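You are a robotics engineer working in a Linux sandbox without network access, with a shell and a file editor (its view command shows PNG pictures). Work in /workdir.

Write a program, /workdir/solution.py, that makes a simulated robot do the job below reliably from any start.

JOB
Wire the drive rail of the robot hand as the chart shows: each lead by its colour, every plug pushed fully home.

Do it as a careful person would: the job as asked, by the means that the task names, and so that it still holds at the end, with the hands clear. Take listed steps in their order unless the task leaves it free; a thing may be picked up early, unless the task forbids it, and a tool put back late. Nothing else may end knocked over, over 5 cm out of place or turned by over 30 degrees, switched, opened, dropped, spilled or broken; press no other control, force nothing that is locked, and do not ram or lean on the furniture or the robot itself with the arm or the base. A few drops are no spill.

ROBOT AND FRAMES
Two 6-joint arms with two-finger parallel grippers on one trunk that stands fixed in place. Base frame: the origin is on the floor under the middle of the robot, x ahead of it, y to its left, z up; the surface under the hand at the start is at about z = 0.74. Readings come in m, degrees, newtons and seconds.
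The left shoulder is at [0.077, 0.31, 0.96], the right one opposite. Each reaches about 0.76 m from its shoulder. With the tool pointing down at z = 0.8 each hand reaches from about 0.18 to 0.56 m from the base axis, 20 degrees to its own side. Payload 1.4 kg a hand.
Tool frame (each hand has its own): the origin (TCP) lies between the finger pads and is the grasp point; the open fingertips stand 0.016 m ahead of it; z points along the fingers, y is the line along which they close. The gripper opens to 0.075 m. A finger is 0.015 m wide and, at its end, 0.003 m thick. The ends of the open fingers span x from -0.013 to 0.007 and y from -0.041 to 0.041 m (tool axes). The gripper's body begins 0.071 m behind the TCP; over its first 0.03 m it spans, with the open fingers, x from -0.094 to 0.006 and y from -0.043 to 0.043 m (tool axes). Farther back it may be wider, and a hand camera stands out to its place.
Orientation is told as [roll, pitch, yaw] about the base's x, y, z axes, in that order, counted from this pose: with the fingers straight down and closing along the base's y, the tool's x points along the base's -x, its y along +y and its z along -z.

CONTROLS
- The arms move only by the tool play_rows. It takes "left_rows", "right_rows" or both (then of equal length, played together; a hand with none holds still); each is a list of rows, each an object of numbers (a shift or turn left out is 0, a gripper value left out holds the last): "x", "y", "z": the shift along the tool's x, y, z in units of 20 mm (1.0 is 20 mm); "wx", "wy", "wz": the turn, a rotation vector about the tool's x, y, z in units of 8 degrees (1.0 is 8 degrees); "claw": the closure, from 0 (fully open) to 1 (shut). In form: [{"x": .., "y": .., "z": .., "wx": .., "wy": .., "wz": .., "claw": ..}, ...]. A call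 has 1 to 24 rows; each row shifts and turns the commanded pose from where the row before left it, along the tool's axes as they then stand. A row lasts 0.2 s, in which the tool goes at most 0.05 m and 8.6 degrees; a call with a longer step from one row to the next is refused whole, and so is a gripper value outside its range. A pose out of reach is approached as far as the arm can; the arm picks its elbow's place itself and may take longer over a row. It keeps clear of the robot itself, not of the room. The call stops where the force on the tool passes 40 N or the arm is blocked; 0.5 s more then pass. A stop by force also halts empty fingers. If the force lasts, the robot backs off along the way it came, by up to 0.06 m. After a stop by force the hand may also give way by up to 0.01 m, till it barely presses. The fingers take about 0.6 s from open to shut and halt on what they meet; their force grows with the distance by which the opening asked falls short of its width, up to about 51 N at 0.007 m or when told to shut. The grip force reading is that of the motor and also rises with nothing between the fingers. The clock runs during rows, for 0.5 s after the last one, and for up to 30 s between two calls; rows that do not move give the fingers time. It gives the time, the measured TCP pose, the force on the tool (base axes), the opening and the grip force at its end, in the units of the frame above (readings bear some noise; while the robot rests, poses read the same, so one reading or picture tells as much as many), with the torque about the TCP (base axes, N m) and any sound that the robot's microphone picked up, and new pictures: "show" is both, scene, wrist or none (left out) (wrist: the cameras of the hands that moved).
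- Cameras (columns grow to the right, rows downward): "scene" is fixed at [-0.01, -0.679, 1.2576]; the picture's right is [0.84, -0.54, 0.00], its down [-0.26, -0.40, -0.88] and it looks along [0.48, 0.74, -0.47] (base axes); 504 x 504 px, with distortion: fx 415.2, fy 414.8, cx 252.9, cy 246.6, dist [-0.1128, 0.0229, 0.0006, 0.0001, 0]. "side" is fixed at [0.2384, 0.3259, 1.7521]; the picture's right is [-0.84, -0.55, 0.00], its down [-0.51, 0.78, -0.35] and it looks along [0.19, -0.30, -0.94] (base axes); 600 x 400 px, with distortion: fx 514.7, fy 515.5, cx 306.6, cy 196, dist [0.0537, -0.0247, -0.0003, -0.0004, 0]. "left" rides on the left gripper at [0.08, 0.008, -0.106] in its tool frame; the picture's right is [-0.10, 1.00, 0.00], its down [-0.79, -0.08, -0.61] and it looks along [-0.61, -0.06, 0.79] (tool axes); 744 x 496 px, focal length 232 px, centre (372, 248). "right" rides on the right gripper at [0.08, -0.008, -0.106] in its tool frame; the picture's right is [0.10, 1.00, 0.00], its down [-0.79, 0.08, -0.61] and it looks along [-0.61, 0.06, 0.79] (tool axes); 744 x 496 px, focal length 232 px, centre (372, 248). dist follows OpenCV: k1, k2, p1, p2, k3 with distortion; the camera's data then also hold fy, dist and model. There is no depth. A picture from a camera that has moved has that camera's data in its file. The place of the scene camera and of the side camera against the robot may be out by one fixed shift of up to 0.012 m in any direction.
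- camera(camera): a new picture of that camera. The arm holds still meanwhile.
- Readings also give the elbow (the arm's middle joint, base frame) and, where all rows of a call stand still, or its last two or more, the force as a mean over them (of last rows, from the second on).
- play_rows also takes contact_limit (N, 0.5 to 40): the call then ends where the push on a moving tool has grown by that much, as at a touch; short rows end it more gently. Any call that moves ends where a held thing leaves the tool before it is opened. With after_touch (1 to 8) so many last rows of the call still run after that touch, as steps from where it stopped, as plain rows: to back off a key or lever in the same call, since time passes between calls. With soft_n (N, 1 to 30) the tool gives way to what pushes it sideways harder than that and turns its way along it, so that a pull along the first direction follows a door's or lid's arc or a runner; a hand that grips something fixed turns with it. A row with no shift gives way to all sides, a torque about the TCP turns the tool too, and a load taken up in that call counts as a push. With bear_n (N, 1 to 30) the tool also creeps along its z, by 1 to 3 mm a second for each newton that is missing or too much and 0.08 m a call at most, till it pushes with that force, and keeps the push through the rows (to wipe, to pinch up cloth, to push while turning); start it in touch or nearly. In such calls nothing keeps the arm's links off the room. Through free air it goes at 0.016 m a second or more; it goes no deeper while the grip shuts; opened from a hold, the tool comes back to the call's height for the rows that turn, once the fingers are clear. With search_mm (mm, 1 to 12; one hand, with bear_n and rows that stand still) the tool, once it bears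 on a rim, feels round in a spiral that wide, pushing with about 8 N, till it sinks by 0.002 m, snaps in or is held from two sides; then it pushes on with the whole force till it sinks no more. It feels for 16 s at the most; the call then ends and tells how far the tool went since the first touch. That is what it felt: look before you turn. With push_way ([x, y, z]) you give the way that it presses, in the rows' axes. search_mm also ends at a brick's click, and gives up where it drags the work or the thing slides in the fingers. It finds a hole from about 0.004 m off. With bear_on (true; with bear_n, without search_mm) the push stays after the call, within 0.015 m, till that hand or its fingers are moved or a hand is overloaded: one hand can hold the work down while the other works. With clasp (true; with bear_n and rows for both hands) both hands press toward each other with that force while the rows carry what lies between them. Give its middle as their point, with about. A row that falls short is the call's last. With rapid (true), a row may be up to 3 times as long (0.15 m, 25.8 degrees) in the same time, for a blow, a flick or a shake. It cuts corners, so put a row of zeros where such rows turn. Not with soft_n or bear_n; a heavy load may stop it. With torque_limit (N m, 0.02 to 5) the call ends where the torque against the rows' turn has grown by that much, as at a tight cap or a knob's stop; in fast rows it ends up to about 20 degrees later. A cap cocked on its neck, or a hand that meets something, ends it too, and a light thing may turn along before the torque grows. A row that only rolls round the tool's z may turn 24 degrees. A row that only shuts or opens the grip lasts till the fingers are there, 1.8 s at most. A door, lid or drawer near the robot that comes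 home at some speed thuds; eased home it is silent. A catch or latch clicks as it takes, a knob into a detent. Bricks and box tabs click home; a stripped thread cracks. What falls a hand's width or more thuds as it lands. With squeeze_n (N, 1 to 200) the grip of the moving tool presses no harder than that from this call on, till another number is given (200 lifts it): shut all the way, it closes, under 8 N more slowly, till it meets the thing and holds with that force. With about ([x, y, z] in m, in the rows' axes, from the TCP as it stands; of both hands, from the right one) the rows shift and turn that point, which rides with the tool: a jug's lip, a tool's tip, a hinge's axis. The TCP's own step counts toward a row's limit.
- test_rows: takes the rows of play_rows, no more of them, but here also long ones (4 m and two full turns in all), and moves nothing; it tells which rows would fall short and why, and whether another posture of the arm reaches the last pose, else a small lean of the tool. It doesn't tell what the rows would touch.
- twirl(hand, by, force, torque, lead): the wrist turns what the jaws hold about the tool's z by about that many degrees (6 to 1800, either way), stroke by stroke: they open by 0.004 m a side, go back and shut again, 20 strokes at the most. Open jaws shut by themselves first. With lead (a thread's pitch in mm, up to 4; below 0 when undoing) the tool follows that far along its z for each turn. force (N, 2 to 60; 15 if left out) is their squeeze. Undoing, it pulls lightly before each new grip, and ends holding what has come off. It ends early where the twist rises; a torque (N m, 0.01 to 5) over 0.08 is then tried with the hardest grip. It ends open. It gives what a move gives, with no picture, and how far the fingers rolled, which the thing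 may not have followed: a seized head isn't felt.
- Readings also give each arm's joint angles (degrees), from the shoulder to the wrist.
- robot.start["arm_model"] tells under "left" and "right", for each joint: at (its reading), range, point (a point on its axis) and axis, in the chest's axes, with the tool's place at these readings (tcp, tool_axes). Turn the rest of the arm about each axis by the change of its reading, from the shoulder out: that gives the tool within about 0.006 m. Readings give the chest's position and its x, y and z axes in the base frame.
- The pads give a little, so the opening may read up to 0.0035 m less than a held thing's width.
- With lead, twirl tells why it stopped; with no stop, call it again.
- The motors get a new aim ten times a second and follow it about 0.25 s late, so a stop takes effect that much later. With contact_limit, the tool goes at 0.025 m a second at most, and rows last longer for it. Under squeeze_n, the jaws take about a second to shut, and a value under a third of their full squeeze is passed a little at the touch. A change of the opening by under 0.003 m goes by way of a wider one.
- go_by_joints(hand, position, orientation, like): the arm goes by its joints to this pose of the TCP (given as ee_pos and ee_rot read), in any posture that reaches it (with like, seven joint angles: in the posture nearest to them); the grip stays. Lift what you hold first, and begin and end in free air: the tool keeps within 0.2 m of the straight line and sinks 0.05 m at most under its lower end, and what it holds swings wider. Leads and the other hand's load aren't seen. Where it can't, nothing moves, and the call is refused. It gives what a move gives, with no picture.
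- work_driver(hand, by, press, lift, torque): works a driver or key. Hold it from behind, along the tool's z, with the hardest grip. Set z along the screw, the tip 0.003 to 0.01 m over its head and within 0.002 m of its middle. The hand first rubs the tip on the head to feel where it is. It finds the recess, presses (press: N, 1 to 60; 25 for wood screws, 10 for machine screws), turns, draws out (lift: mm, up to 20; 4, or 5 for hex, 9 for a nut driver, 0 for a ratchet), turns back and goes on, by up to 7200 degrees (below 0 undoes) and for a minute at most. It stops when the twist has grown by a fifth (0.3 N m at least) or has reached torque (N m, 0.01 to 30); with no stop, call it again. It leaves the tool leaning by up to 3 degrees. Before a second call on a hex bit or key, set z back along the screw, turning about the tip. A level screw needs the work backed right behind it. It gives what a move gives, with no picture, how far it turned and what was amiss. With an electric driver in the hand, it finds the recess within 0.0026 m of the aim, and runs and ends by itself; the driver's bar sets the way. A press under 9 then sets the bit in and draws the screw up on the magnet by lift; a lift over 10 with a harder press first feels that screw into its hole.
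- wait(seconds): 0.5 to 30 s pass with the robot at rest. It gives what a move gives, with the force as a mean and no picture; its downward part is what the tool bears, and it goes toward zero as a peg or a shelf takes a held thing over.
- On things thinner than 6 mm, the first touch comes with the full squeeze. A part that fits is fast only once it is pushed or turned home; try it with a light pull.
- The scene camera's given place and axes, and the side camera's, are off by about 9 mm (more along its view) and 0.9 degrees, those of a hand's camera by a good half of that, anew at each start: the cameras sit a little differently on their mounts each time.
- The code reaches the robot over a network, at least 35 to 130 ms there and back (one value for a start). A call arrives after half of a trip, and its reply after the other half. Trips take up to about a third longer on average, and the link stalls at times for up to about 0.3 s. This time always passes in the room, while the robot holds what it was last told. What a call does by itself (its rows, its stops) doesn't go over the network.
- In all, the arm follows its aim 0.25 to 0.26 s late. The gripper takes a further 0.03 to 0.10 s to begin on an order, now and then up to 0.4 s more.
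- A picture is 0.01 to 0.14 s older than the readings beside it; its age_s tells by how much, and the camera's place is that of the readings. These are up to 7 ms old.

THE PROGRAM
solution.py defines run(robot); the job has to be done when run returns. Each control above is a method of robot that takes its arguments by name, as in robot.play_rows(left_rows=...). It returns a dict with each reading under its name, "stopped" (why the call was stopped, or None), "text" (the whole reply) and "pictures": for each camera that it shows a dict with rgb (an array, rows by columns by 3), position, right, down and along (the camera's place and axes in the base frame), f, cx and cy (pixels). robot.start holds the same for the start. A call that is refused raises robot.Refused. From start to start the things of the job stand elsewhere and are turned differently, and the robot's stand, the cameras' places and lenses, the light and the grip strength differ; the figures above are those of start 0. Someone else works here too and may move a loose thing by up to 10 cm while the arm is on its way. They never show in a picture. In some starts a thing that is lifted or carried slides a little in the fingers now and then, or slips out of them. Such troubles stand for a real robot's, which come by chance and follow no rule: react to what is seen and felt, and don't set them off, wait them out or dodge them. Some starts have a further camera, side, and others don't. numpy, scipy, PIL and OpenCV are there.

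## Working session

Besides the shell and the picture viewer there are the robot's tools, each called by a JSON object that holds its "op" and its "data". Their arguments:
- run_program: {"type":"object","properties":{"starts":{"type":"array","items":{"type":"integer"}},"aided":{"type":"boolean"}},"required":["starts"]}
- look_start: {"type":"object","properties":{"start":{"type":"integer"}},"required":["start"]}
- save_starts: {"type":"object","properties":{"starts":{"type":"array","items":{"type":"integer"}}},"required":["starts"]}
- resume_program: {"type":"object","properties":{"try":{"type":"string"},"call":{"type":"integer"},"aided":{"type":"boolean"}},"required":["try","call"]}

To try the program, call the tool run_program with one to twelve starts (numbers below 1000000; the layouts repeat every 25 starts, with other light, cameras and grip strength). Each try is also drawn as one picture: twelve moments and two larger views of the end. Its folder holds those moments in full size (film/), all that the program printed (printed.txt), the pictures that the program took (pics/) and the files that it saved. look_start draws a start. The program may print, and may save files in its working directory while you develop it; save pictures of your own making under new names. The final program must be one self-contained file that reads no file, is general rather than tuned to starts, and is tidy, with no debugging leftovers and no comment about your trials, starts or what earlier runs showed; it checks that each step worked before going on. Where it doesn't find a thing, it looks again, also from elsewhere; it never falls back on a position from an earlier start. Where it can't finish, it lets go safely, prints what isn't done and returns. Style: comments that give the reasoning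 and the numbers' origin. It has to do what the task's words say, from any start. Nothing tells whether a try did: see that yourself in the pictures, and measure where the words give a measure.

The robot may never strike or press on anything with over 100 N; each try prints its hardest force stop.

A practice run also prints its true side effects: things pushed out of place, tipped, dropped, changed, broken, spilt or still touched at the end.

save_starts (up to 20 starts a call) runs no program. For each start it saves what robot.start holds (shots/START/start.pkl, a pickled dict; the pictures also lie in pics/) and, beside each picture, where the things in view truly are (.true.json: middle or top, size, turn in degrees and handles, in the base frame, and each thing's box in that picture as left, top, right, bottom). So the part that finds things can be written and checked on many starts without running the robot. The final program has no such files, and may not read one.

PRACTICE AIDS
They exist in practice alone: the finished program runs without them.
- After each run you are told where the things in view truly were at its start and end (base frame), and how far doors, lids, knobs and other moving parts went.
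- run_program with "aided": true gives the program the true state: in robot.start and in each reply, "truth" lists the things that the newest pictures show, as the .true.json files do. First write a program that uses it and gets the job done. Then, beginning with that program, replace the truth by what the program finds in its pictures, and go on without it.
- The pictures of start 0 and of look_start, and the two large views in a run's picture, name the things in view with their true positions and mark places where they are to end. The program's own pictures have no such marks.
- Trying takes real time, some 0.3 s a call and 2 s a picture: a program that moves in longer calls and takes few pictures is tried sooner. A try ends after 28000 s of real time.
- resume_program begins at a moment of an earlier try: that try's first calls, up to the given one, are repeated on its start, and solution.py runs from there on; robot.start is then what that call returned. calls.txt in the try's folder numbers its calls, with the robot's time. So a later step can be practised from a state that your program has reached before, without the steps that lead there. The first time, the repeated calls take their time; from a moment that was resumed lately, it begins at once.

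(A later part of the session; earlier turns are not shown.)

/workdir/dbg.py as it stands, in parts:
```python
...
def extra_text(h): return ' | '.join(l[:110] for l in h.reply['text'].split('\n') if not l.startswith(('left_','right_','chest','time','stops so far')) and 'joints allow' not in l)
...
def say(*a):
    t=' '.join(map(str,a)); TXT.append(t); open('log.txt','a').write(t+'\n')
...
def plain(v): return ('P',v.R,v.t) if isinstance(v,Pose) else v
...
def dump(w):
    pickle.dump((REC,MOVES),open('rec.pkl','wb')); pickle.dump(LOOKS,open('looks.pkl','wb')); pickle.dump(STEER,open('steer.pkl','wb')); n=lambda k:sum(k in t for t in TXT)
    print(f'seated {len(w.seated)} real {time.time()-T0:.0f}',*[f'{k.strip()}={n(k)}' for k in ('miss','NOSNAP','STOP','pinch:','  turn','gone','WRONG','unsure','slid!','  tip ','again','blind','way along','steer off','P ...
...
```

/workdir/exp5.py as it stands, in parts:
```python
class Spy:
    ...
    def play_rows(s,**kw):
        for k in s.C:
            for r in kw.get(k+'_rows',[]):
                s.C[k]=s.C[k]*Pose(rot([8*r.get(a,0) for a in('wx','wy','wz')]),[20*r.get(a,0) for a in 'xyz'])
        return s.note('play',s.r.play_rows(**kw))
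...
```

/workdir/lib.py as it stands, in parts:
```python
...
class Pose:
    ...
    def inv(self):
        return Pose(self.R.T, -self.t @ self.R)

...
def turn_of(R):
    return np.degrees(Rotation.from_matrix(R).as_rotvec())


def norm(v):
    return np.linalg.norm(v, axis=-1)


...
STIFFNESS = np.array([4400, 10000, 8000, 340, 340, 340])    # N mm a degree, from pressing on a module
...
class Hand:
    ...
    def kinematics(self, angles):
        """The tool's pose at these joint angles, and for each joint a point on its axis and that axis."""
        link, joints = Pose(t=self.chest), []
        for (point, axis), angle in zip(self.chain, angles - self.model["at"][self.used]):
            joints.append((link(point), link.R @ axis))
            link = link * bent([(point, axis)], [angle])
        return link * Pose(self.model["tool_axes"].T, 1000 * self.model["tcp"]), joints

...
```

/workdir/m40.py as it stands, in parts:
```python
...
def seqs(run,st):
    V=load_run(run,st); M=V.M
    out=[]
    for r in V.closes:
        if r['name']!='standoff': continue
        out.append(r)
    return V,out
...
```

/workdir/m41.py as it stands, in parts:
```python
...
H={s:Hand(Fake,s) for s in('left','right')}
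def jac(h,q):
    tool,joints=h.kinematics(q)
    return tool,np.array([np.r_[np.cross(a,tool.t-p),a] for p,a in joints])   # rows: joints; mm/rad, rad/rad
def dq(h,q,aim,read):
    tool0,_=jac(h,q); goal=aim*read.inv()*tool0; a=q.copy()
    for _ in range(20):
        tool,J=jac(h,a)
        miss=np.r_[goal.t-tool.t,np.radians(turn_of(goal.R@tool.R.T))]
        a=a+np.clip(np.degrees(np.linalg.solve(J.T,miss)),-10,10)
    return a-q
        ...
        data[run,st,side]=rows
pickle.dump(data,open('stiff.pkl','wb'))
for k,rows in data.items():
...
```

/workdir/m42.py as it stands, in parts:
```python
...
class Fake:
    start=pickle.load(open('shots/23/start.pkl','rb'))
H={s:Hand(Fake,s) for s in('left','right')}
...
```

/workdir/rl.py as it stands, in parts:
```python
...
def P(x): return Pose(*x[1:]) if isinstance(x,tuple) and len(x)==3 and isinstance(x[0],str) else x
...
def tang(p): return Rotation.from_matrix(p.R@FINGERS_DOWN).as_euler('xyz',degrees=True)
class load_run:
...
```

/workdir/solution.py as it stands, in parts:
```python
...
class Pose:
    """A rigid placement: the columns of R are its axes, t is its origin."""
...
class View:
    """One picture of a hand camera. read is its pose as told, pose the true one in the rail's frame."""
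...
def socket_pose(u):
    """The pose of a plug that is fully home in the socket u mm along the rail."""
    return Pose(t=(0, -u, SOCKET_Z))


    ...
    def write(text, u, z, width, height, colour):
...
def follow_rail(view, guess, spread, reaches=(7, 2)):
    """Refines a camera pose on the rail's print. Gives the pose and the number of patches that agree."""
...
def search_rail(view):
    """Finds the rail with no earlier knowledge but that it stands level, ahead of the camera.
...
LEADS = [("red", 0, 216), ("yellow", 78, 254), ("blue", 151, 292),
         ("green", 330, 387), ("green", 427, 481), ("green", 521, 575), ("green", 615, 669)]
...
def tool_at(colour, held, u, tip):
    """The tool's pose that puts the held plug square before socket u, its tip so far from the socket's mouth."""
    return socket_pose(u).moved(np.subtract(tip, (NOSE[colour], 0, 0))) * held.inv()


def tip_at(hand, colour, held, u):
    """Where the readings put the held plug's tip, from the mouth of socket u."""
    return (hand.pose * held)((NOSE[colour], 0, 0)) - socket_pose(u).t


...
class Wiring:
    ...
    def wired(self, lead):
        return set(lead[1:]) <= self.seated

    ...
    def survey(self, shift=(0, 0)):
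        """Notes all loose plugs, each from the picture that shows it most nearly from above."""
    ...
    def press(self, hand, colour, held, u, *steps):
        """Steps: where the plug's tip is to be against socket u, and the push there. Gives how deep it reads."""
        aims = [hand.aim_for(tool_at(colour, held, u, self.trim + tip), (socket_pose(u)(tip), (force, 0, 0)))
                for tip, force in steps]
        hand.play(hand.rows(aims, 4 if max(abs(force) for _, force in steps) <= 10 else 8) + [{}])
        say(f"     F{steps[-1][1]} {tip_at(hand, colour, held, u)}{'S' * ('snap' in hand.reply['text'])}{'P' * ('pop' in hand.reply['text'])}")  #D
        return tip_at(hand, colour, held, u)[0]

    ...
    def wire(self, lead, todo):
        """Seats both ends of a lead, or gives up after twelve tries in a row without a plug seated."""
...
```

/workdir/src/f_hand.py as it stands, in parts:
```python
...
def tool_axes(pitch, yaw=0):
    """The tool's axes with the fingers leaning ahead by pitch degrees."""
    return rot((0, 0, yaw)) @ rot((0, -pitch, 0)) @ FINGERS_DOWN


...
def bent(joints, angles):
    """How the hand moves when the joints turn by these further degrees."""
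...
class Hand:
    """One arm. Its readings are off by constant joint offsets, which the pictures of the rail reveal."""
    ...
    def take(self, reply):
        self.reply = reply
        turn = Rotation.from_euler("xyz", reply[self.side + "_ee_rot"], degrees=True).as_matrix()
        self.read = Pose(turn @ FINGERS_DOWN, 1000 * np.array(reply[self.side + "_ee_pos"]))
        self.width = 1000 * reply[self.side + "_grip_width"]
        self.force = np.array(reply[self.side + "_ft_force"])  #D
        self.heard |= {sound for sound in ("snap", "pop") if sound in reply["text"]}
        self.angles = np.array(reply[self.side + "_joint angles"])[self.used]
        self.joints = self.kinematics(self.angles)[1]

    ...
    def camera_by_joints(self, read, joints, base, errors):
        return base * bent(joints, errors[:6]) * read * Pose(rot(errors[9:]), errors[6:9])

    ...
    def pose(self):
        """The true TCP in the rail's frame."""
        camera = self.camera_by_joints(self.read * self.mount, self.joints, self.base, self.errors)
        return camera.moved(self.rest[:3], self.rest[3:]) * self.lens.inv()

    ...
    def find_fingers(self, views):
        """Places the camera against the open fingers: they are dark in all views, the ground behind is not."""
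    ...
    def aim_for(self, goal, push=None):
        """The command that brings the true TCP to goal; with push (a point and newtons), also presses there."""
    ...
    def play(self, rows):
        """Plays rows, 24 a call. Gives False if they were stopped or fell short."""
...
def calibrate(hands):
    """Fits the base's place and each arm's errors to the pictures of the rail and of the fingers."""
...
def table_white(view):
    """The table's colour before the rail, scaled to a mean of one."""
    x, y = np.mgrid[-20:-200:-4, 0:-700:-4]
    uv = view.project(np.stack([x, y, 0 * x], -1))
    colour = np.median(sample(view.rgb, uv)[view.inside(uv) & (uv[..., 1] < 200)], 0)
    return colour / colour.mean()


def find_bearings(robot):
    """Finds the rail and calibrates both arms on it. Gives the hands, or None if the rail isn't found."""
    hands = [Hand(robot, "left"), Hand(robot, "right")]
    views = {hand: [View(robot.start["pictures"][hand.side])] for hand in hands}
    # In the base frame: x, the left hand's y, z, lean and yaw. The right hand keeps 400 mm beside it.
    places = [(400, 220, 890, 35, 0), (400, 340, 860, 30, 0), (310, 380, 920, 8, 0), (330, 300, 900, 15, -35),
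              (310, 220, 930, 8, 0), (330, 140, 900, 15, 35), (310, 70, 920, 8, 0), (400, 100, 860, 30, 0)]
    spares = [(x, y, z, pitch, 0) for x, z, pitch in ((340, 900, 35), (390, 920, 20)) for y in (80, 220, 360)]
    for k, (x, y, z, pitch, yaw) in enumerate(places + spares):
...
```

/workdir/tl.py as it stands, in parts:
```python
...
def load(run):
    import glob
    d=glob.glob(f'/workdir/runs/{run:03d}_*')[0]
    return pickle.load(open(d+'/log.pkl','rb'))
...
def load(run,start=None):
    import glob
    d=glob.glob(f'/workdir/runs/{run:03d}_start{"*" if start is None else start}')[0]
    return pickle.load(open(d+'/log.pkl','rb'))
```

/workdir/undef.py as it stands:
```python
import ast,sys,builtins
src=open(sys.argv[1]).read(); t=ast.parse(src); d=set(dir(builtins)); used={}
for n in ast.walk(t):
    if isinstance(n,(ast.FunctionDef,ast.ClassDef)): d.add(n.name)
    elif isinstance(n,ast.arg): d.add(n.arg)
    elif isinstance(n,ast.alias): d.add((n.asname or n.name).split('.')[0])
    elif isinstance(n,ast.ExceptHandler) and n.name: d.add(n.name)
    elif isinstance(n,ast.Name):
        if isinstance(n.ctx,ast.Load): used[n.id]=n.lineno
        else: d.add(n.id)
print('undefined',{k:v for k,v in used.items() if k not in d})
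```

```bash
cd /workdir; cat > m43.py <<'E'
from rl import *
import sys,re
exec(open('m41.py').read().split('data={}')[0].replace('shots/0','shots/23'))
data={}
for run,sts in((17,(38,41,43,44,48,49)),(18,(38,41,44,48,62))):
  for st in sts:
    V=load_run(run,st)
    for side in H:
        M=[m for m in V.M if m[0]==side]; seqs=[]; cur=None
        for k,m in enumerate(M):
            aim,read=P(m[1]),P(m[2]); tw=norm(turn_of(aim.R@read.R.T))
            q=np.array(m[3])
            def row(m):
                q=np.array(m[3]); return (q,dq(H[side],q,P(m[1]),P(m[2])),-np.array(m[4]),np.linalg.inv(jac(H[side],q)[1])[:3],P(m[2]).t,tang(P(m[2])))
            if not m[7] and tw>4 and (aim.t-read.t)[0]>15:
                if cur is None: cur=[row(M[k-1])]; seqs.append(cur)
                cur.append(row(m))
            else: cur=None
        data[run,st,side]=[s for s in seqs if len(s)>=4]
pickle.dump(data,open('stiff.pkl','wb'))
E
python m43.py; cat > m44.py <<'E'
from rl import *
data=pickle.load(open('stiff.pkl','rb')); K0=STIFFNESS.astype(float)
allA=[];allb=[]
for k,S in data.items():
    A=[];b=[]
    for s in S:
        a=np.array([r[3]*r[1] for r in s[1:]]); f=np.array([r[2] for r in s[1:]])
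        A.append((a-a.mean(0)).reshape(-1,6)); b.append((f-f.mean(0)).ravel())
    if not A: continue
    A=np.vstack(A); b=np.concatenate(b); allA.append(A); allb.append(b); w=1.0
    x=np.linalg.lstsq(np.vstack([A*K0,w*np.eye(6)]),np.r_[b,w*np.ones(6)],rcond=None)[0]
    print(k,len(S),np.round(x,2).tolist(),'res',(A@(x*K0)-b).reshape(-1,3).std(0),'res0',(A@K0-b).reshape(-1,3).std(0))
A=np.vstack(allA);b=np.concatenate(allb); print(np.round(np.linalg.lstsq(A*K0,b,rcond=None)[0],2).tolist())
for s in data[18,48,'right'][6:8]+data[18,41,'right'][:1]:
    for r in s: print(r[0],r[1],'F',r[2],'model',r[3]@(K0*r[1]))
    print()
E
python m44.py
```

```text
(17, 38, 'left') 10 [-0.02, -0.01, 0.01, -0.51, -2.71, -1.3] res [3.8 1.2 2.1] res0 [137.4  53.2  56.2]
(17, 38, 'right') 13 [0.59, 0.03, 0.1, -0.53, -2.09, 0.94] res [3.5 1.7 2. ] res0 [8.7 4.6 2.7]
(17, 41, 'left') 8 [0.95, 0.03, 0.13, -0.4, -0.96, 0.84] res [2.7 1.1 1.4] res0 [6.6 3.1 1.7]
(17, 41, 'right') 6 [1.21, -0.37, -0.01, -0.43, -0.52, 0.75] res [3.6 2.5 1.9] res0 [8.8 6.3 1.2]
(17, 43, 'left') 5 [1.08, -0.34, -0.06, -0.47, -0.75, 0.81] res [2.8 1.1 1.4] res0 [12.4  6.3  0.9]
(17, 43, 'right') 9 [0.42, -0.12, 0.13, -0.34, -2.65, 0.79] res [3.6 1.2 1.6] res0 [9.4 3.1 1.7]
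(17, 44, 'left') 7 [0.67, -0.32, 0.05, -0.44, -2.26, 1.21] res [2.6 1.7 1.8] res0 [9.2 5.4 1.2]
(17, 44, 'right') 9 [0.76, -0.1, 0.07, -0.35, -1.71, 0.72] res [3.3 1.7 2. ] res0 [8.7 4.7 1.6]
(17, 48, 'left') 4 [1.27, -0.06, 0.2, -0.21, -0.94, 0.9] res [2.9 2.5 1.8] res0 [5.  4.5 1.4]
(17, 48, 'right') 10 [0.95, -0.02, 0.15, -0.37, -1.13, 1.23] res [3.4 2.1 1.8] res0 [7.7 4.7 2.3]
(17, 49, 'left') 6 [0.51, -0.25, 0.11, -0.49, -2.13, 0.65] res [2.9 1.7 1.7] res0 [12.4  8.   3.2]
(17, 49, 'right') 8 [0.4, -0.2, 0.16, -0.4, -3.0, 0.28] res [3.  1.8 2. ] res0 [10.1  5.5  2.3]
(18, 38, 'left') 7 [0.58, 0.02, 0.11, -0.56, -2.0, 1.31] res [3.2 1.7 1.5] res0 [8.6 3.7 2.4]
(18, 38, 'right') 9 [0.54, 0.19, 0.25, -0.16, -1.82, 1.37] res [3.1 1.6 1.4] res0 [6.6 2.8 2.7]
(18, 41, 'left') 8 [0.62, 0.16, 0.14, -0.34, -1.64, 1.27] res [3.8 1.5 1.2] res0 [7.2 3.3 1.6]
(18, 41, 'right') 6 [1.38, -0.21, 0.06, -0.2, -0.08, 0.92] res [3.7 2.5 1.8] res0 [8.4 5.3 1.3]
(18, 44, 'left') 5 [0.99, 0.06, 0.16, -0.11, -0.72, 1.09] res [3.4 2.2 1.5] res0 [6.5 2.8 1.5]
(18, 44, 'right') 9 [0.69, 0.18, 0.16, -0.28, -2.02, 1.41] res [3.8 1.4 1.5] res0 [7.7 3.8 1.7]
(18, 48, 'left') 4 [1.05, -0.03, -0.02, -0.64, -1.24, 0.97] res [3.8 2.2 2.4] res0 [9.5 8.1 2.6]
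(18, 48, 'right') 17 [0.44, 0.16, 0.25, -0.25, -2.15, 1.06] res [3.1 1.1 1.6] res0 [5.9 2.8 2.3]
(18, 62, 'left') 8 [0.57, -0.02, 0.08, -0.33, -1.74, 0.54] res [3.2 1.3 1.8] res0 [10.   4.5  1.5]
(18, 62, 'right') 6 [1.38, -0.12, 0.08, -0.38, 0.46, 1.17] res [3.3 1.5 1.9] res0 [10.2  6.9  1.7]
[0.41, -0.05, 0.03, -0.51, -3.17, -4.59]
[  9.   23.9 128.1  -6.9  95.3  10.1] [ 0.3  0.8 -1.5  1.3 -0.2 -0.3] F [ 2.9  0.8 -1. ] model [ 75.7  16.1 -13.7]
[  8.8  24.9 126.2  -6.4  95.4  10. ] [ 0.1  0.6 -2.  -4.9  0.4 -0.3] F [6.5 0.6 4.9] model [85.1 15.7 -9.3]
[  8.6  25.  125.3  -5.5  95.   10. ] [ 0.1  0.4 -2.4 -9.   1.1 -0.5] F [11.5  1.3  7.7] model [93.2 16.2 -6.5]
[  8.2  25.4 124.5  -5.4  94.5   9.8] [  0.3   0.1  -2.6 -11.9   1.9  -0.4] F [16.2  0.3 11.9] model [89.7 17.2  1. ]
[  8.1  25.6 123.8  -4.7  94.3   9.6] [  0.2  -0.1  -2.8 -15.3   2.4  -0.4] F [11.4 -1.1 11.8] model [89.  16.1  4.6]
[  8.   25.6 123.8  -5.   94.3   9.6] [  0.1  -0.1  -3.1 -17.8   2.8  -0.4] F [ 9.5 -2.4 12.1] model [97.9 16.6  3.3]
[  8.   25.6 123.8  -5.   94.3   9.6] [  0.1  -0.3  -3.  -17.6   2.8  -0.4] F [ 8.  -2.4 12.5] model [92.4 16.   6.9]
[  8.   25.5 123.7  -5.   94.3   9.6] [  0.1  -0.4  -3.1 -19.4   3.1  -0.4] F [13.8 -1.5 17.1] model [92.1 16.1  8.4]

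[  9.   24.1 127.3  -6.2  95.2  10.3] [ 0.1  0.9 -1.5  1.2 -0.2 -0.6] F [ 4.1  0.5 -1.4] model [ 79.4  14.2 -15.3]
[  8.5  25.2 125.3  -5.5  94.9  10.1] [ 0.2  0.6 -1.8 -5.4  0.8 -0.6] F [ 8.5 -0.1  3.1] model [ 76.1  14.4 -11.2]
[  8.3  25.6 124.4  -5.2  94.7  10. ] [ 0.   0.3 -2.3 -8.8  1.2 -0.7] F [ 6.3 -1.   7.4] model [86.9 13.8 -3. ]
[  8.2  25.9 123.4  -4.3  94.5   9.9] [ -0.1   0.1  -2.5 -12.4   1.6  -0.7] F [15.  -0.2  9.3] model [89.5 12.5 -1.7]
[  8.   26.  123.1  -4.1  94.2   9.7] [  0.    0.   -2.8 -15.6   2.4  -0.5] F [10.7 -0.6  5.9] model [94.6 14.9 -0.1]
[  8.   26.1 122.8  -4.1  94.2   9.5] [  0.   -0.1  -2.8 -18.3   2.8  -0.4] F [17.3 -0.1 10.9] model [89.  13.9  1.5]
[  8.   26.1 122.8  -4.1  94.2   9.5] [  0.   -0.2  -2.8 -18.2   2.8  -0.4] F [16.1 -0.2 10.1] model [84.6 13.1  4.1]
[  7.9  26.1 122.8  -4.3  94.2   9.5] [ -0.   -0.3  -2.8 -20.    3.   -0.4] F [15.3 -0.5 14.7] model [83.3 12.6  3.8]

[ 37.8  54.5  72.1  26.3 110.9  32.9] [-0.   0.2 -0.2  0.5 -0.2 -0.1] F [5.5 5.4 0.8] model [13.7 11.3 -0.8]
[ 36.9  55.7  69.8  26.6 110.4  32.5] [-0.2 -0.2 -0.3 -4.6  2.6 -0.1] F [12.1  5.6  3. ] model [5.9 1.9 1.3]
[ 36.4  56.6  67.6  28.2 109.7  32.2] [-0.6 -0.2 -0.6 -8.6  4.4 -0.2] F [11.7 -0.7  0.6] model [22.6 10.2 -0.1]
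[ 35.9  57.1  66.8  27.9 109.3  31.9] [ -0.8  -0.3  -0.6 -11.2   5.9  -0.1] F [ 8.5 -5.5 -0.8] model [11.  -0.7  0.1]
[ 35.8  57.1  66.7  27.8 109.4  31.8] [ -1.   -0.4  -0.5 -14.1   7.   -0. ] F [21.2  1.2  1.5] model [ 4.4 -8.8 -1.2]
```

```bash
cd /workdir; cp -r src src_v5; python - <<'E'
import re
s=open('src/f_hand.py').read()
a=s.index('def find_bearings(robot):')
s=s[:a]+'''def place_views(hands, shots):
    """Calibrates the arms on these shots (hand, joints, view), as far as they show the rail."""
    def follow(hand, joints, view):
        guess = hand.camera_by_joints(view.read, joints, hand.base, hand.errors)
        view.pose, view.agree = follow_rail(view, guess, (8, 2), (9, 6, 2))
        if view.agree >= 15:
            view.pose, view.agree = follow_rail(view, view.pose, (20, 4), (2,))

    def use(views):
        for hand in hands:
            hand.sightings = [(joints, v.read, v.pose) for h, joints, v in shots if h is hand and v in views]
        if views:
            calibrate(hands)

    # The drives look alike, so a find may be off by their spacing of 94 mm: the finds have to agree.
    finds = [view for *_, view in shots if view.agree >= 15]
    groups = [[v for v in finds if norm((v.pose.t - v.read.t) - (view.pose.t - view.read.t)) < 45] for view in finds]
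    use(max(groups, key=lambda group: sum(view.agree for view in group), default=[]))
    for _ in range(2):
        for shot in shots:
            follow(*shot)
        use([view for *_, view in shots if view.agree >= 15])


def find_bearings(robot):
    """Finds the rail and calibrates both arms on it. Gives the hands, or None if the rail isn't found."""
    hands = [Hand(robot, "left"), Hand(robot, "right")]
    # In the base frame: x, the left hand's y, z, lean and yaw. The right hand keeps 400 mm beside it.
    places = [(400, 220, 890, 35, 0), (400, 340, 860, 30, 0), (310, 380, 920, 8, 0), (330, 300, 900, 15, -35),
              (310, 220, 930, 8, 0), (330, 140, 900, 15, 35), (310, 70, 920, 8, 0), (400, 100, 860, 30, 0)]
    spares = [(x, y, z, pitch, 0) for x, z, pitch in ((340, 900, 35), (390, 920, 20)) for y in (80, 220, 360)]
    shots = []
    for stops in (places, spares):
        for x, y, z, pitch, yaw in stops:
            aims = [Pose(tool_axes(pitch, yaw), (x, y - 400 * k, z)) for k in range(2)]
            count = max(6, *(int(norm(aim.t - hand.aim.t) / 40) + 1 for hand, aim in zip(hands, aims)))
            rows = {hand.side + "_rows": hand.rows([aim], count=count) + [{"claw": 0}] * 4
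                    for hand, aim in zip(hands, aims)}
            reply = robot.play_rows(**rows, show="wrist")
            for hand in hands:
                hand.take(reply)
                if reply["stopped"] or f"{hand.side} hand out of reach" in reply["text"]:
                    hand.aim = hand.read
                view = View(reply["pictures"][hand.side])
                if not yaw:
                    view.pose, view.agree = search_rail(view)
                say(f"cal {hand.side} {view.agree}", view.pose and view.read.t - view.pose.t, extra_text(hand))  #D
                shots.append((hand, hand.joints, view))
        place_views(hands, shots)
        say("placed", [view.agree for *_, view in shots], hands[0].base.t, *(hand.errors for hand in hands))  #D
        if min(len(hand.sightings) for hand in hands) >= 5:
            break
    if min(len(hand.sightings) for hand in hands) < 2:
        return None
    for hand in hands:
        views = [view for h, _, view in shots if h is hand]
        hand.white = table_white(max((v for v in views if v.agree >= 15), key=lambda v: v.pose.t[2]))
        hand.find_fingers(views + [View(robot.start["pictures"][hand.side])])
    calibrate(hands)
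    return hands
'''
s=s.replace('''        self.force = np.array(reply[self.side + "_ft_force"])  #D
''','''        self.force = np.array(reply[self.side + "_ft_force"])  #D
        self.torque = np.array(reply[self.side + "_ft_torque"])  #D
''')
open('src/f_hand.py','w').write(s)
E
cat build.sh; cat > exp9.py <<'E'
exec(open('/dev/null').read())
E
cp dbg.py exp9.py; cat >> exp9.py <<'E'
DATA=[]; rng=np.random.default_rng(1)
_push=Wiring.push_home
def rowlog(hand,tag): DATA.append((tag,hand.side,plain(hand.aim),plain(hand.read),hand.angles,hand.force,hand.torque)); pickle.dump(DATA,open('stiff.pkl','wb'))
def push_home(self,hand,colour,held,u):
    r=_push(self,hand,colour,held,u)
    if r and len(DATA)<70:
        snap='snap' in hand.heard
        here=tip_at(hand,colour,held,u)
        for k in range(22):
            F=(0,8,16,24,16,8)[k%6]
            aim=hand.aim_for(tool_at(colour,held,u,here+(F*0.15,0,0)),(socket_pose(u)(here),(F,0,0)))
            if k>5: aim=bent(hand.joints,rng.uniform(-1,1,6)*[.5,.4,.5,2,2,1.5])*aim
            hand.play(hand.rows([aim],8)+[{}]*5); rowlog(hand,(u,k,F))
        self.press(hand,colour,held,u,(here,0))
    return r
Wiring.push_home=push_home
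def wire_all(self):
    todo=[LEADS[6],LEADS[5]][::-1]
    for lead in (LEADS[6],LEADS[5]):
        self.survey(); self.wire(lead,[l for l in LEADS if not self.wired(l)])
        if len(DATA)>60: break
Wiring.wire_all=wire_all
E
./build.sh exp9.py && python undef.py solution.py; cat > t67.py <<'E'
# offline test of the new find_bearings on the logged pictures of 67
from rl import *
import time
d='runs/018_start67/pics/'
fs=sorted(glob.glob(d+'*.json'))[:20]; print([f[len(d):] for f in fs])
for f in fs:
    if 'left' in f or 'right' in f:
        p=json.load(open(f)); p['rgb']=np.array(Image.open(f[:-5]+'.png').convert('RGB')); v=View(p); t=time.time(); pose,n=search_rail(v); print(f[len(d):],n,v.read.t-pose.t,f'{time.time()-t:.1f}')
E
python t67.py
```

```text
#!/bin/bash
# build.sh [extra files]: library parts -> lib.py; with extra files -> solution.py
cd /workdir; cat src/*.py > lib.py
if [ $# -gt 0 ]; then cat lib.py "$@" > solution.py; fi
undefined {}
['000_left.json', '000_right.json', '000_scene.json', '000_side.json', '001_left.json', '001_right.json', '002_left.json', '002_right.json', '004_left.json', '004_right.json', '005_left.json', '005_right.json', '007_left.json', '007_right.json', '008_left.json', '008_right.json', '010_left.json', '010_right.json', '011_left.json', '011_right.json']
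000_left.json 38 [542.9 285.5 740.6] 4.7
000_right.json 32 [537.1 289.4 745. ] 6.0
001_left.json 41 [544.8 277.8 745.2] 4.8
001_right.json 23 [541.5 201.8 743.7] 5.6
002_left.json 30 [544.7 283.3 743.8] 3.8
002_right.json 20 [540.9 301.7 749.7] 5.7
004_left.json 38 [544. 285. 741.] 5.0
004_right.json 36 [533.2 293.8 747. ] 4.6
005_left.json 22 [543.  280.9 742.4] 4.3
005_right.json 35 [538.3 295.5 749.4] 5.4
007_left.json 41 [544.7 278.5 741.4] 5.4
007_right.json 29 [536.5 290.2 744.9] 4.8
008_left.json 26 [546.8 277.3 746.4] 3.7
008_right.json 38 [535.4 284.  741.4] 4.2
010_left.json 39 [542.4 274.9 743.3] 4.4
010_right.json 35 [536.5 284.6 742.3] 6.3
011_left.json 42 [543.4 274.9 744.8] 5.0
011_right.json 39 [536.5 285.4 743.3] 4.4
```

{"op": "run_program", "data": {"starts": [48,67]}}

```text
start 48: the program ran to its end; ended at 572 s after 302 calls; force stops 0; side effects: none; picture: runs/019_start48/film.png
truly, at the start (base frame, m): red lead middle [0.299, 0.268, 0.743]; red plug middle [0.407, 0.26, 0.747], turned -107.0 degrees; red plug middle [0.393, 0.214, 0.747], turned -107.0 degrees; yellow lead middle [0.301, 0.106, 0.743]; yellow plug middle [0.405, 0.112, 0.747], turned -100.0 degrees; yellow plug middle [0.397, 0.065, 0.747], turned -100.0 degrees; blue lead middle [0.334, -0.088, 0.744]; blue plug middle [0.42, -0.04, 0.747], turned -75.0 degrees; blue plug middle [0.432, -0.086, 0.747], turned -75.0 degrees; green lead middle [0.282, -0.133, 0.743]; green plug middle [0.361, -0.093, 0.747], turned -78.0 degrees; green plug middle [0.37, -0.141, 0.747], turned -79.0 degrees; green lead middle [0.275, -0.23, 0.743]; green plug middle [0.362, -0.214, 0.747], turned -95.0 degrees; green plug middle [0.357, -0.262, 0.747],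 turned -95.0 degrees; green lead middle [0.259, -0.368, 0.743]
truly, at the end (base frame, m): red lead middle [0.299, 0.268, 0.743]; red plug middle [0.407, 0.26, 0.747], turned -107.0 degrees; red plug middle [0.393, 0.214, 0.747], turned -107.0 degrees; yellow lead middle [0.301, 0.106, 0.743]; yellow plug middle [0.405, 0.112, 0.747], turned -100.0 degrees; yellow plug middle [0.397, 0.065, 0.747], turned -100.0 degrees; blue lead middle [0.334, -0.088, 0.744]; blue plug middle [0.42, -0.04, 0.747], turned -75.0 degrees; blue plug middle [0.432, -0.086, 0.747], turned -75.0 degrees; green lead middle [0.282, -0.133, 0.743]; green plug middle [0.361, -0.093, 0.747], turned -78.0 degrees; green plug middle [0.37, -0.141, 0.747], turned -79.0 degrees; green lead middle [0.275, -0.23, 0.743]; green plug middle [0.362, -0.214, 0.747], turned -95.0 degrees; green plug middle [0.357, -0.262, 0.747], turned -95.0 degrees; green lead middle [0.399, -0.313, 0.77]
Not done: the red plug isn't in 24 V SUPPLY OUT.
Not done: the red plug isn't in HAND CONTROLLER POWER.
Not done: the yellow plug isn't in STOP BOX OUT.
Not done: the yellow plug isn't in HAND CONTROLLER STOP.
Not done: the blue plug isn't in TOUCH AMP OUT.
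Not done: the blue plug isn't in HAND CONTROLLER TOUCH.
Not done: the green plug isn't in HAND CONTROLLER BUS.
Not done: the green plug isn't in DRIVE 1 IN.
Not done: the green plug isn't in DRIVE 1 OUT.
Not done: the green plug isn't in DRIVE 2 IN.
seated 4 real 737 turn=1

start 67: the program ran to its end; ended at 520 s after 252 calls; force stops 0; side effects: none; picture: runs/019_start67/film.png
truly, at the start (base frame, m): red lead middle [0.376, 0.325, 0.743]; red plug middle [0.484, 0.335, 0.747], turned -98.0 degrees; red plug middle [0.478, 0.287, 0.747], turned -98.0 degrees; yellow lead middle [0.354, 0.211, 0.743]; yellow plug middle [0.457, 0.221, 0.747], turned -98.0 degrees; yellow plug middle [0.451, 0.174, 0.747], turned -98.0 degrees; blue lead middle [0.375, 0.016, 0.743]; blue plug middle [0.469, 0.046, 0.747], turned -87.0 degrees; blue plug middle [0.472, -0.002, 0.747], turned -87.0 degrees; green lead middle [0.406, -0.082, 0.743]; green plug middle [0.486, -0.043, 0.747], turned -80.0 degrees; green plug middle [0.494, -0.09, 0.747], turned -80.0 degrees; green lead middle [0.32, -0.199, 0.743]; green plug middle [0.396, -0.154, 0.747], turned -75.0 degrees; green plug middle [0.408, -0.2, 0.747], turned -75.0 degrees; green lead middle [0.402, -0.241, 0.743]
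truly, at the end (base frame, m): red lead middle [0.376, 0.325, 0.743]; red plug middle [0.484, 0.335, 0.747], turned -98.0 degrees; red plug middle [0.478, 0.287, 0.747], turned -98.0 degrees; yellow lead middle [0.354, 0.211, 0.743]; yellow plug middle [0.457, 0.221, 0.747], turned -98.0 degrees; yellow plug middle [0.451, 0.174, 0.747], turned -98.0 degrees; blue lead middle [0.375, 0.016, 0.743]; blue plug middle [0.469, 0.046, 0.747], turned -87.0 degrees; blue plug middle [0.472, -0.002, 0.747], turned -87.0 degrees; green lead middle [0.406, -0.082, 0.743]; green plug middle [0.486, -0.043, 0.747], turned -80.0 degrees; green plug middle [0.494, -0.09, 0.747], turned -80.0 degrees; green lead middle [0.32, -0.198, 0.743]; green plug middle [0.396, -0.154, 0.747], turned -75.0 degrees; green plug middle [0.408, -0.199, 0.747], turned -77.0 degrees; green lead middle [0.45, -0.271, 0.772]
Not done: the red plug isn't in 24 V SUPPLY OUT.
Not done: the red plug isn't in HAND CONTROLLER POWER.
Not done: the yellow plug isn't in STOP BOX OUT.
Not done: the yellow plug isn't in HAND CONTROLLER STOP.
Not done: the blue plug isn't in TOUCH AMP OUT.
Not done: the blue plug isn't in HAND CONTROLLER TOUCH.
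Not done: the green plug isn't in HAND CONTROLLER BUS.
Not done: the green plug isn't in DRIVE 1 IN.
Not done: the green plug isn't in DRIVE 1 OUT.
Not done: the green plug isn't in DRIVE 2 IN.
seated 4 real 657
```

```bash
cd /workdir; grep placed runs/019_start*/log.txt | cut -c1-330; cat > m45.py <<'E'
from rl import *
exec(open('m41.py').read().split('data={}')[0].replace('shots/0','shots/23'))
import matplotlib; matplotlib.use('Agg'); import matplotlib.pyplot as plt
fig,ax=plt.subplots(2,6,figsize=(18,7))
for i,st in enumerate((48,67)):
    D=pickle.load(open(f'runs/019_start{st}/stiff.pkl','rb'))
    rows={}
    for tag,side,aim,read,q,F,T in D:
        h=H[side]; aim,read=P(aim),P(read)
        q=q+dq(h,q,read,h.kinematics(q)[0])      # unrounded joints
        d=dq(h,q,aim,read); J=jac(h,q)[1]; tau=J@np.r_[-F,-1000*T]
        rows.setdefault(tag[0],[]).append(np.r_[d,tau,tag[2],F])
    for u,R in rows.items():
        R=np.array(R)
        for j in range(6): ax[i,j].plot(R[:,j],R[:,6+j]/1000,'.')
        print(st,u,q,'K',[round(np.polyfit(R[:,j],R[:,6+j],1)[0]) for j in range(6)],'inv',[round(1/np.polyfit(R[:,6+j],R[:,j],1)[0]) for j in range(6)])
        print('   ',*[f'{r[12]:.0f}:{r[13:]}' for r in R[:6]])
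plt.tight_layout(); plt.savefig('v/a.png',dpi=75)
E
python m45.py
```

```text
runs/019_start48/log.txt:placed [34, 54, 24, 46, 24, 48, 14, 32, 38, 45, 24, 35, 40, 44, 38, 48] [-499.7 -234.5 -738.2] [ 0.7  0.2  0.1 -1.9 -0.7 -1.1  5.9  3.  -0.4 -0.6  0.1 -0.1] [-0.9 -0.   0.3  0.4  0.6 -1.9  4.6 -9.2 -4.4 -0.9  0.3  0. ]
runs/019_start67/log.txt:placed [41, 54, 30, 47, 37, 36, 22, 35, 41, 29, 26, 37, 39, 35, 43, 41] [-530.9 -284.2 -739.4] [ 0.7  0.   0.8  2.5  0.5 -0.5  2.1 -4.3  1.2 -0.5  0.2  0.1] [ 0.4  0.3  0.5  3.4  1.5 -2.   1.7 -1.6  7.9 -0.8  0.  -0.1]Traceback (most recent call last):
  File "/workdir/m45.py", line 3, in <module>
    import matplotlib; matplotlib.use('Agg'); import matplotlib.pyplot as plt
    ^^^^^^^^^^^^^^^^^
ModuleNotFoundError: No module named 'matplotlib'
```

```bash
cd /workdir; cat > m45.py <<'E'
from rl import *
exec(open('m41.py').read().split('data={}')[0].replace('shots/0','shots/23'))
im=np.full((600,1500,3),255,np.uint8); cols=[(255,0,0),(0,0,255),(0,160,0),(0,0,0)]
for i,st in enumerate((48,67)):
    D=pickle.load(open(f'runs/019_start{st}/stiff.pkl','rb'))
    rows={}
    for tag,side,aim,read,q,F,T in D:
        h=H[side]; aim,read=P(aim),P(read)
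        q=q+dq(h,q,read,h.kinematics(q)[0])      # unrounded joints
        d=dq(h,q,aim,read); J=jac(h,q)[1]; tau=J@np.r_[-F,-1000*T]
        rows.setdefault(tag[0],[]).append(np.r_[d,tau,tag[2],F,T,q])
    A=np.vstack(list(rows.values()))
    for (u,R),c in zip(rows.items(),cols):
        R=np.array(R)
        for j in range(6):
            x0,x1,y0,y1=A[:,j].min(),A[:,j].max(),A[:,6+j].min(),A[:,6+j].max()
            for r in R: cv2.circle(im,(int(250*j+15+220*(r[j]-x0)/(x1-x0)),int(300*i+280-240*(r[6+j]-y0)/(y1-y0))),3,c,-1)
            cv2.putText(im,f'{x0:.1f}..{x1:.1f} | {y0/1e3:.1f}..{y1/1e3:.1f}',(250*j+5,300*i+20),0,.5,(0,0,0),1)
        print(st,u,R[0,-6:],'K',[round(np.polyfit(R[:,j],R[:,6+j],1)[0]) for j in range(6)],'inv',[round(1/np.polyfit(R[:,6+j],R[:,j],1)[0]) for j in range(6)])
        print('   ',*[f'{r[12]:.0f}:{r[13:16]}{r[17]:.2f}' for r in R[:6]])
cv2.imwrite('v/a.png',im)
E
python m45.py
```

```text
48 615 [-12.5  27.4 121.1  -2.6  84.   -8.7] K [3108, 5190, 5926, 255, 236, 97] inv [7359, 13933, 8010, 347, 281, 326]
    0:[ 6.3 -2.  -3.6]0.11 8:[-6.7 -0.1 -2.3]-0.03 16:[-14.7   0.5  -4. ]0.02 24:[-21.    1.9  -3.6]0.04 16:[-7.6 -1.5  1. ]0.20 8:[-3.3 -1.2 -2.1]0.06
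48 669 [-20.9  30.  116.9  -0.2  79.1 -15.6] K [4895, 7715, 7720, 281, 226, 159] inv [6540, 11597, 11189, 358, 251, 352]
    0:[ 4.7 -2.  -2.5]0.11 8:[-8.1  2.  -4.1]0.05 16:[-6.8 -0.9 -0.9]0.22 24:[-22.2   3.6  -0.9]-0.02 16:[-10.1   1.2  -1. ]0.18 8:[ 1.5 -3.  -2.2]0.16
48 575 [ -6.6  26.7 122.9  -4.   86.7  -3.7] K [2744, 4199, 6983, 264, 207, 95] inv [16888, 15245, 9076, 313, 510, 208]
    0:[-2.6  0.3  0.5]-0.09 8:[-8.2  0.7 -0.4]-0.06 16:[-17.3   1.8   0.7]-0.05 24:[-23.2   1.1   3.6]-0.17 16:[-14.3   1.2   4.4]-0.17 8:[-9.6  0.5  2.8]-0.19
48 521 [  1.5  26.1 123.3  -3.5  90.2   3.2] K [4522, 7693, 6322, 259, 196, 122] inv [12333, 16382, 7805, 316, 306, 239]
    0:[0.8 0.  1.8]-0.13 8:[-12.    1.5   4.8]-0.19 16:[-18.1   1.1   4.4]-0.15 24:[-24.7   0.6   5.6]-0.21 16:[-15.5  -0.3   6.4]-0.28 8:[-9.5  1.   2. ]-0.13
67 615 [ -5.1  32.3 112.7  -3.   86.8  -1.6] K [1913, 6135, 6414, 323, 167, 125] inv [9978, 14993, 9102, 359, 318, 273]
    0:[ 3.8  0.5 -0.1]0.04 8:[-2.   0.1  0.4]0.16 16:[-16.8   1.    0.4]-0.02 24:[-23.9   1.3   0.6]-0.02 16:[-17.2   1.2   3.8]-0.09 8:[-2.6 -0.5 -0.4]0.08
67 669 [-13.   32.8 110.6  -1.2  82.4  -8.2] K [4038, 5634, 3141, 219, 211, 153] inv [7502, 26934, 6602, 311, 288, 282]
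    0:[ 4.  -1.6 -1.8]0.06 8:[-1.  -0.6 -4. ]0.13 16:[-6.2 -0.8 -2.1]0.26 24:[-16.3   1.6  -1.5]0.23 16:[-3.7 -2.6 -1.8]0.17 8:[-5.2  0.7 -4.9]-0.06
67 575 [  1.   31.6 113.6  -3.8  90.1   3.3] K [914, 3528, 4663, 294, 146, 108] inv [9004, 14808, 15649, 364, 431, 180]
    0:[ 6.4  0.1 -4.3]0.05 8:[-0.9 -0.2 -5. ]0.22 16:[-14.9  -0.3  -4.6]0.02 24:[-21.1  -0.1  -3.1]-0.03 16:[-9.5 -0.3 -2.6]0.09 8:[ 1.3 -0.3 -1.9]0.12
67 521 [  8.7  32.4 111.8  -2.   93.9  10.1] K [2064, 4786, 5857, 333, 159, 175] inv [10809, 25088, 7581, 362, 239, 260]
    0:[ 1.4 -1.4 -1.4]-0.05 8:[-4.9 -0.3 -1.1]0.11 16:[-13.1  -1.1  -0.2]0.07 24:[-19.5  -0.8  -0.6]0.08 16:[-14.9  -1.9   0.9]-0.02 8:[-7.1 -1.7 -1.5]-0.12
```

View /workdir/v/a.png

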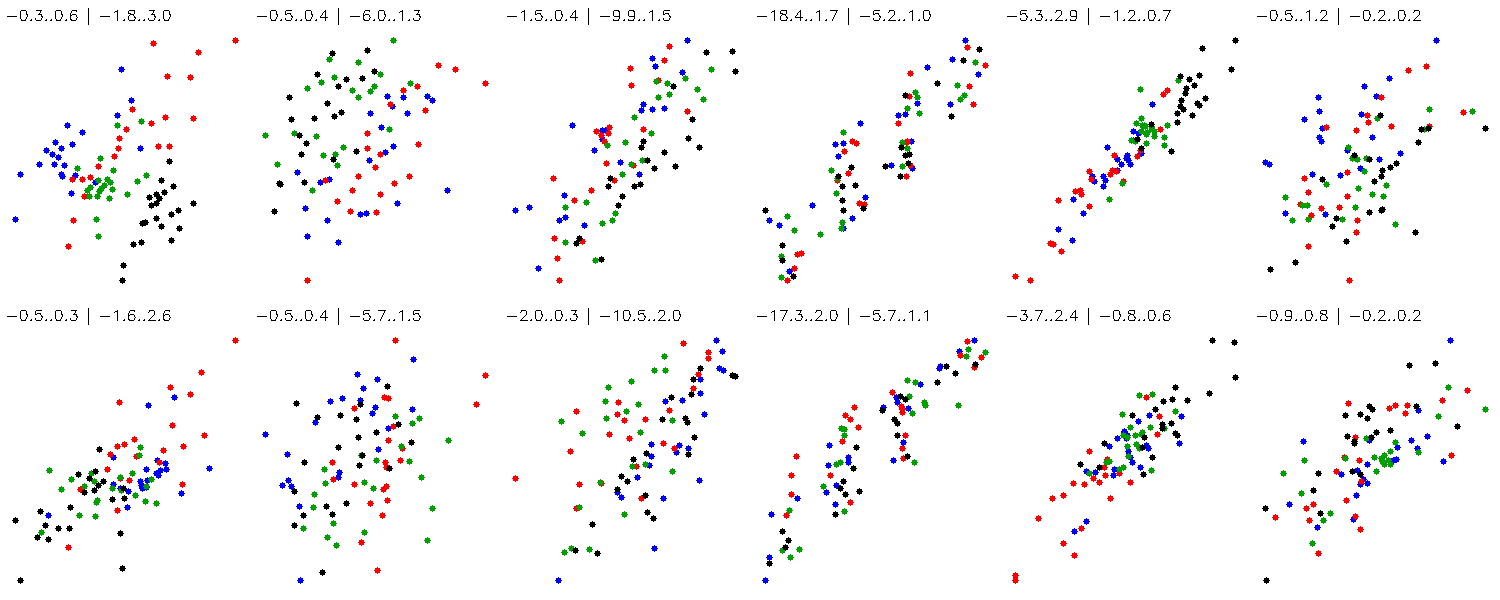

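```bash
cd /workdir; cat > m46.py <<'E'
from rl import *
import sys
for run,st in ((18,48),(19,48),(18,41),(18,38),(17,49)):
  V=load_run(run,st)
  for side in ('right','left'):
    M=[m for m in V.M if m[0]==side]
    if not M: continue
    print(run,st,side,'stops',[(round(m[6]),[l for l in m[7].split('\n') if 'stopped' in l or 'reach' in l][0][:60]) for m in M if m[7]][:4])
    E=np.array([np.r_[m[6],P(m[1]).t-P(m[2]).t,turn_of(P(m[1]).R@P(m[2]).R.T)] for m in M if norm(turn_of(P(m[1]).R@P(m[2]).R.T))<4])
    for c in np.array_split(E,max(1,len(E)//70)): print('   t%.0f'%c[0,0],np.median(c[:,1:],0),c[:,1:].std(0))
E
python m46.py
```

```text
18 48 right stops [(388, 'stopped in row 4 (right hand): the force on the tool passed '), (1137, 'stopped in row 3 (right hand): the arm was blocked; the comm'), (1504, 'stopped in row 2 (right hand): the force on the tool passed ')]
   t41 [ 0.3 -0.2 -0.2 -0.   0.  -0. ] [2.2 1.9 1.2 0.4 0.6 0.3]
   t428 [1.3 0.8 0.8 0.  0.4 0.4] [2.3 1.5 1.2 0.4 0.5 0.3]
   t627 [ 3.8  1.5  0.3 -0.2  0.5  0.6] [1.2 0.9 1.2 0.3 0.3 0.2]
   t827 [ 4.1  1.1 -0.1 -0.3  0.3  0.6] [2.  2.7 1.  0.7 0.6 0.3]
   t972 [ 4.2  0.7 -0.8 -0.1  0.4  0.5] [1.4 2.1 1.2 0.4 0.4 0.3]
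   t1120 [-6.1 -0.8 -0.4 -0.   2.2  0.2] [3.8 1.  2.5 0.2 0.7 0.2]
   t1332 [-6.1 -0.3  0.5 -0.1  2.1  0.1] [5.  1.4 2.5 0.4 1.2 0.3]
   t1541 [-0.4 -1.2  1.  -0.2  0.2 -0.2] [1.7 0.8 1.3 0.2 0.4 0.2]
18 48 left stops []
   t43 [ 1.  -1.2 -0.1 -0.  -0.2  0. ] [1.7 1.2 1.1 0.3 0.4 0.3]
19 48 right stops []
   t81 [ 0.2  0.1 -0.2  0.1 -0.  -0. ] [2.1 1.4 1.5 0.3 0.5 0.3]
19 48 left stops []
   t84 [ 0.7  0.   0.6 -0.1 -0.1 -0.2] [1.2 0.6 0.5 0.3 0.3 0.3]
18 41 right stops []
   t39 [-1.6  0.3 -1.4 -0.1  0.  -0.3] [2.3 1.1 1.4 0.3 0.5 0.4]
18 41 left stops []
   t42 [ 0.2  1.6 -1.   0.2  0.1  0. ] [1.2 1.1 1.4 0.3 0.4 0.3]
   t567 [0.4 2.3 0.7 0.3 0.  0. ] [1.4 0.8 1.7 0.2 0.4 0.3]
18 38 right stops [(78, 'stopped in row 1 (right hand): the force on the tool passed ')]
   t41 [ 0.3 -0.3  0.2 -0.1 -0.1  0. ] [1.8 0.9 1.4 0.3 0.5 0.3]
   t362 [-0.3 -0.   0.2 -0.2 -0.1 -0. ] [1.9 1.  1.4 0.2 0.4 0.3]
18 38 left stops []
   t44 [-1.6 -1.4  3.1 -0.1 -0.   0.2] [2.1 0.8 1.3 0.2 0.5 0.3]
   t827 [-1.4 -0.7  3.2  0.1  0.2  0.3] [2.5 1.1 1.  0.2 0.5 0.3]
17 49 right stops []
   t36 [-0.2 -0.5 -0.3 -0.  -0.1 -0.1] [2.1 1.3 1.5 0.2 0.5 0.3]
   t440 [-2.  -0.3 -0.8  0.  -0.1 -0.3] [2.  1.2 1.5 0.2 0.4 0.3]
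   t658 [-1.9 -1.8 -1.5 -0.  -0.1 -0.1] [2.  1.5 1.9 0.3 0.5 0.3]
17 49 left stops []
   t39 [ 0.1  0.2 -0.3  0.2 -0.  -0. ] [1.9 1.2 1.7 0.2 0.4 0.3]
   t224 [-0.8  0.7 -0.2  0.  -0.   0.2] [2.  1.2 1.4 0.3 0.4 0.3]
```

```bash
cd /workdir; grep -l "test_rows\|go_by_joints" *.py; grep -h -i "rows would\|would fall\|all rows\|test_rows" runs/00[1-9]*/printed.txt runs/01[0-3]*/printed.txt 2>/dev/null | cut -c1-300 | sort | uniq -c | sort -rn | head -8; cat > m47.py <<'E'
from rl import *
for run,st in ((18,48),(18,38),(18,62)):
    V=load_run(run,st); seen=set()
    for m in V.M:
        if m[7]:
            t=' | '.join(l for l in m[7].split('\n') if not l.startswith(('left_','right_','chest','time')))
            if t[:45] not in seen: seen.add(t[:45]); print(run,st,m[6],t[:500])
E
python m47.py | head -c 5000; grep -c . runs/018_start48/calls.txt; grep test_rows runs/018_start48/calls.txt | head -2 | cut -c1-400
```

```text
exp8.py
lib.py
sol_v3.py
sol_v4.py
sol_v5.py
solution.py
      1 dict_keys(['stopped', 'text', 'right hand would fall short', 'pictures']) right hand would fall short: row 1, 2, 3, 4, 5 (row 1: the arm would meet the robot's body; short by 0.006 m and 0.0 degrees; no clear posture reaches the last pose from here; it does with the tool turned by [-6.0, 12.0, -6.0]
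18 48 388.2 right joints allow a turn about the tool's z of: [100.0, -140.0] | stops so far: 1, the hardest at 42 N | stopped in row 4 (right hand): the force on the tool passed its limit at 42 N (the readings are from after the stop); the commanded pose is now the measured one
18 38 78.2 right joints allow a turn about the tool's z of: [50.0, -190.0] | stops so far: 1, the hardest at 40 N | stopped in row 1 (right hand): the force on the tool passed its limit at 40 N (the readings are from after the stop); the commanded pose is now the measured one
18 62 1188.5 left joints allow a turn about the tool's z of: [120.0, -120.0] | stops so far: 1, the hardest at 41 N | stopped in row 2 (left hand): the force on the tool passed its limit at 41 N (the readings are from after the stop); the commanded pose is now the measured one
18 62 1813.3 right hand out of reach, approached as far as the arm can: row 3 (row 3: the arm would meet the robot's body; short by 0.006 m and 0.0 degrees) | right joints allow a turn about the tool's z of: [0.0, -80.0] | stops so far: 2, the hardest at 42 N
1271
10 40.8 s test_rows
14 47.5 s test_rows
```

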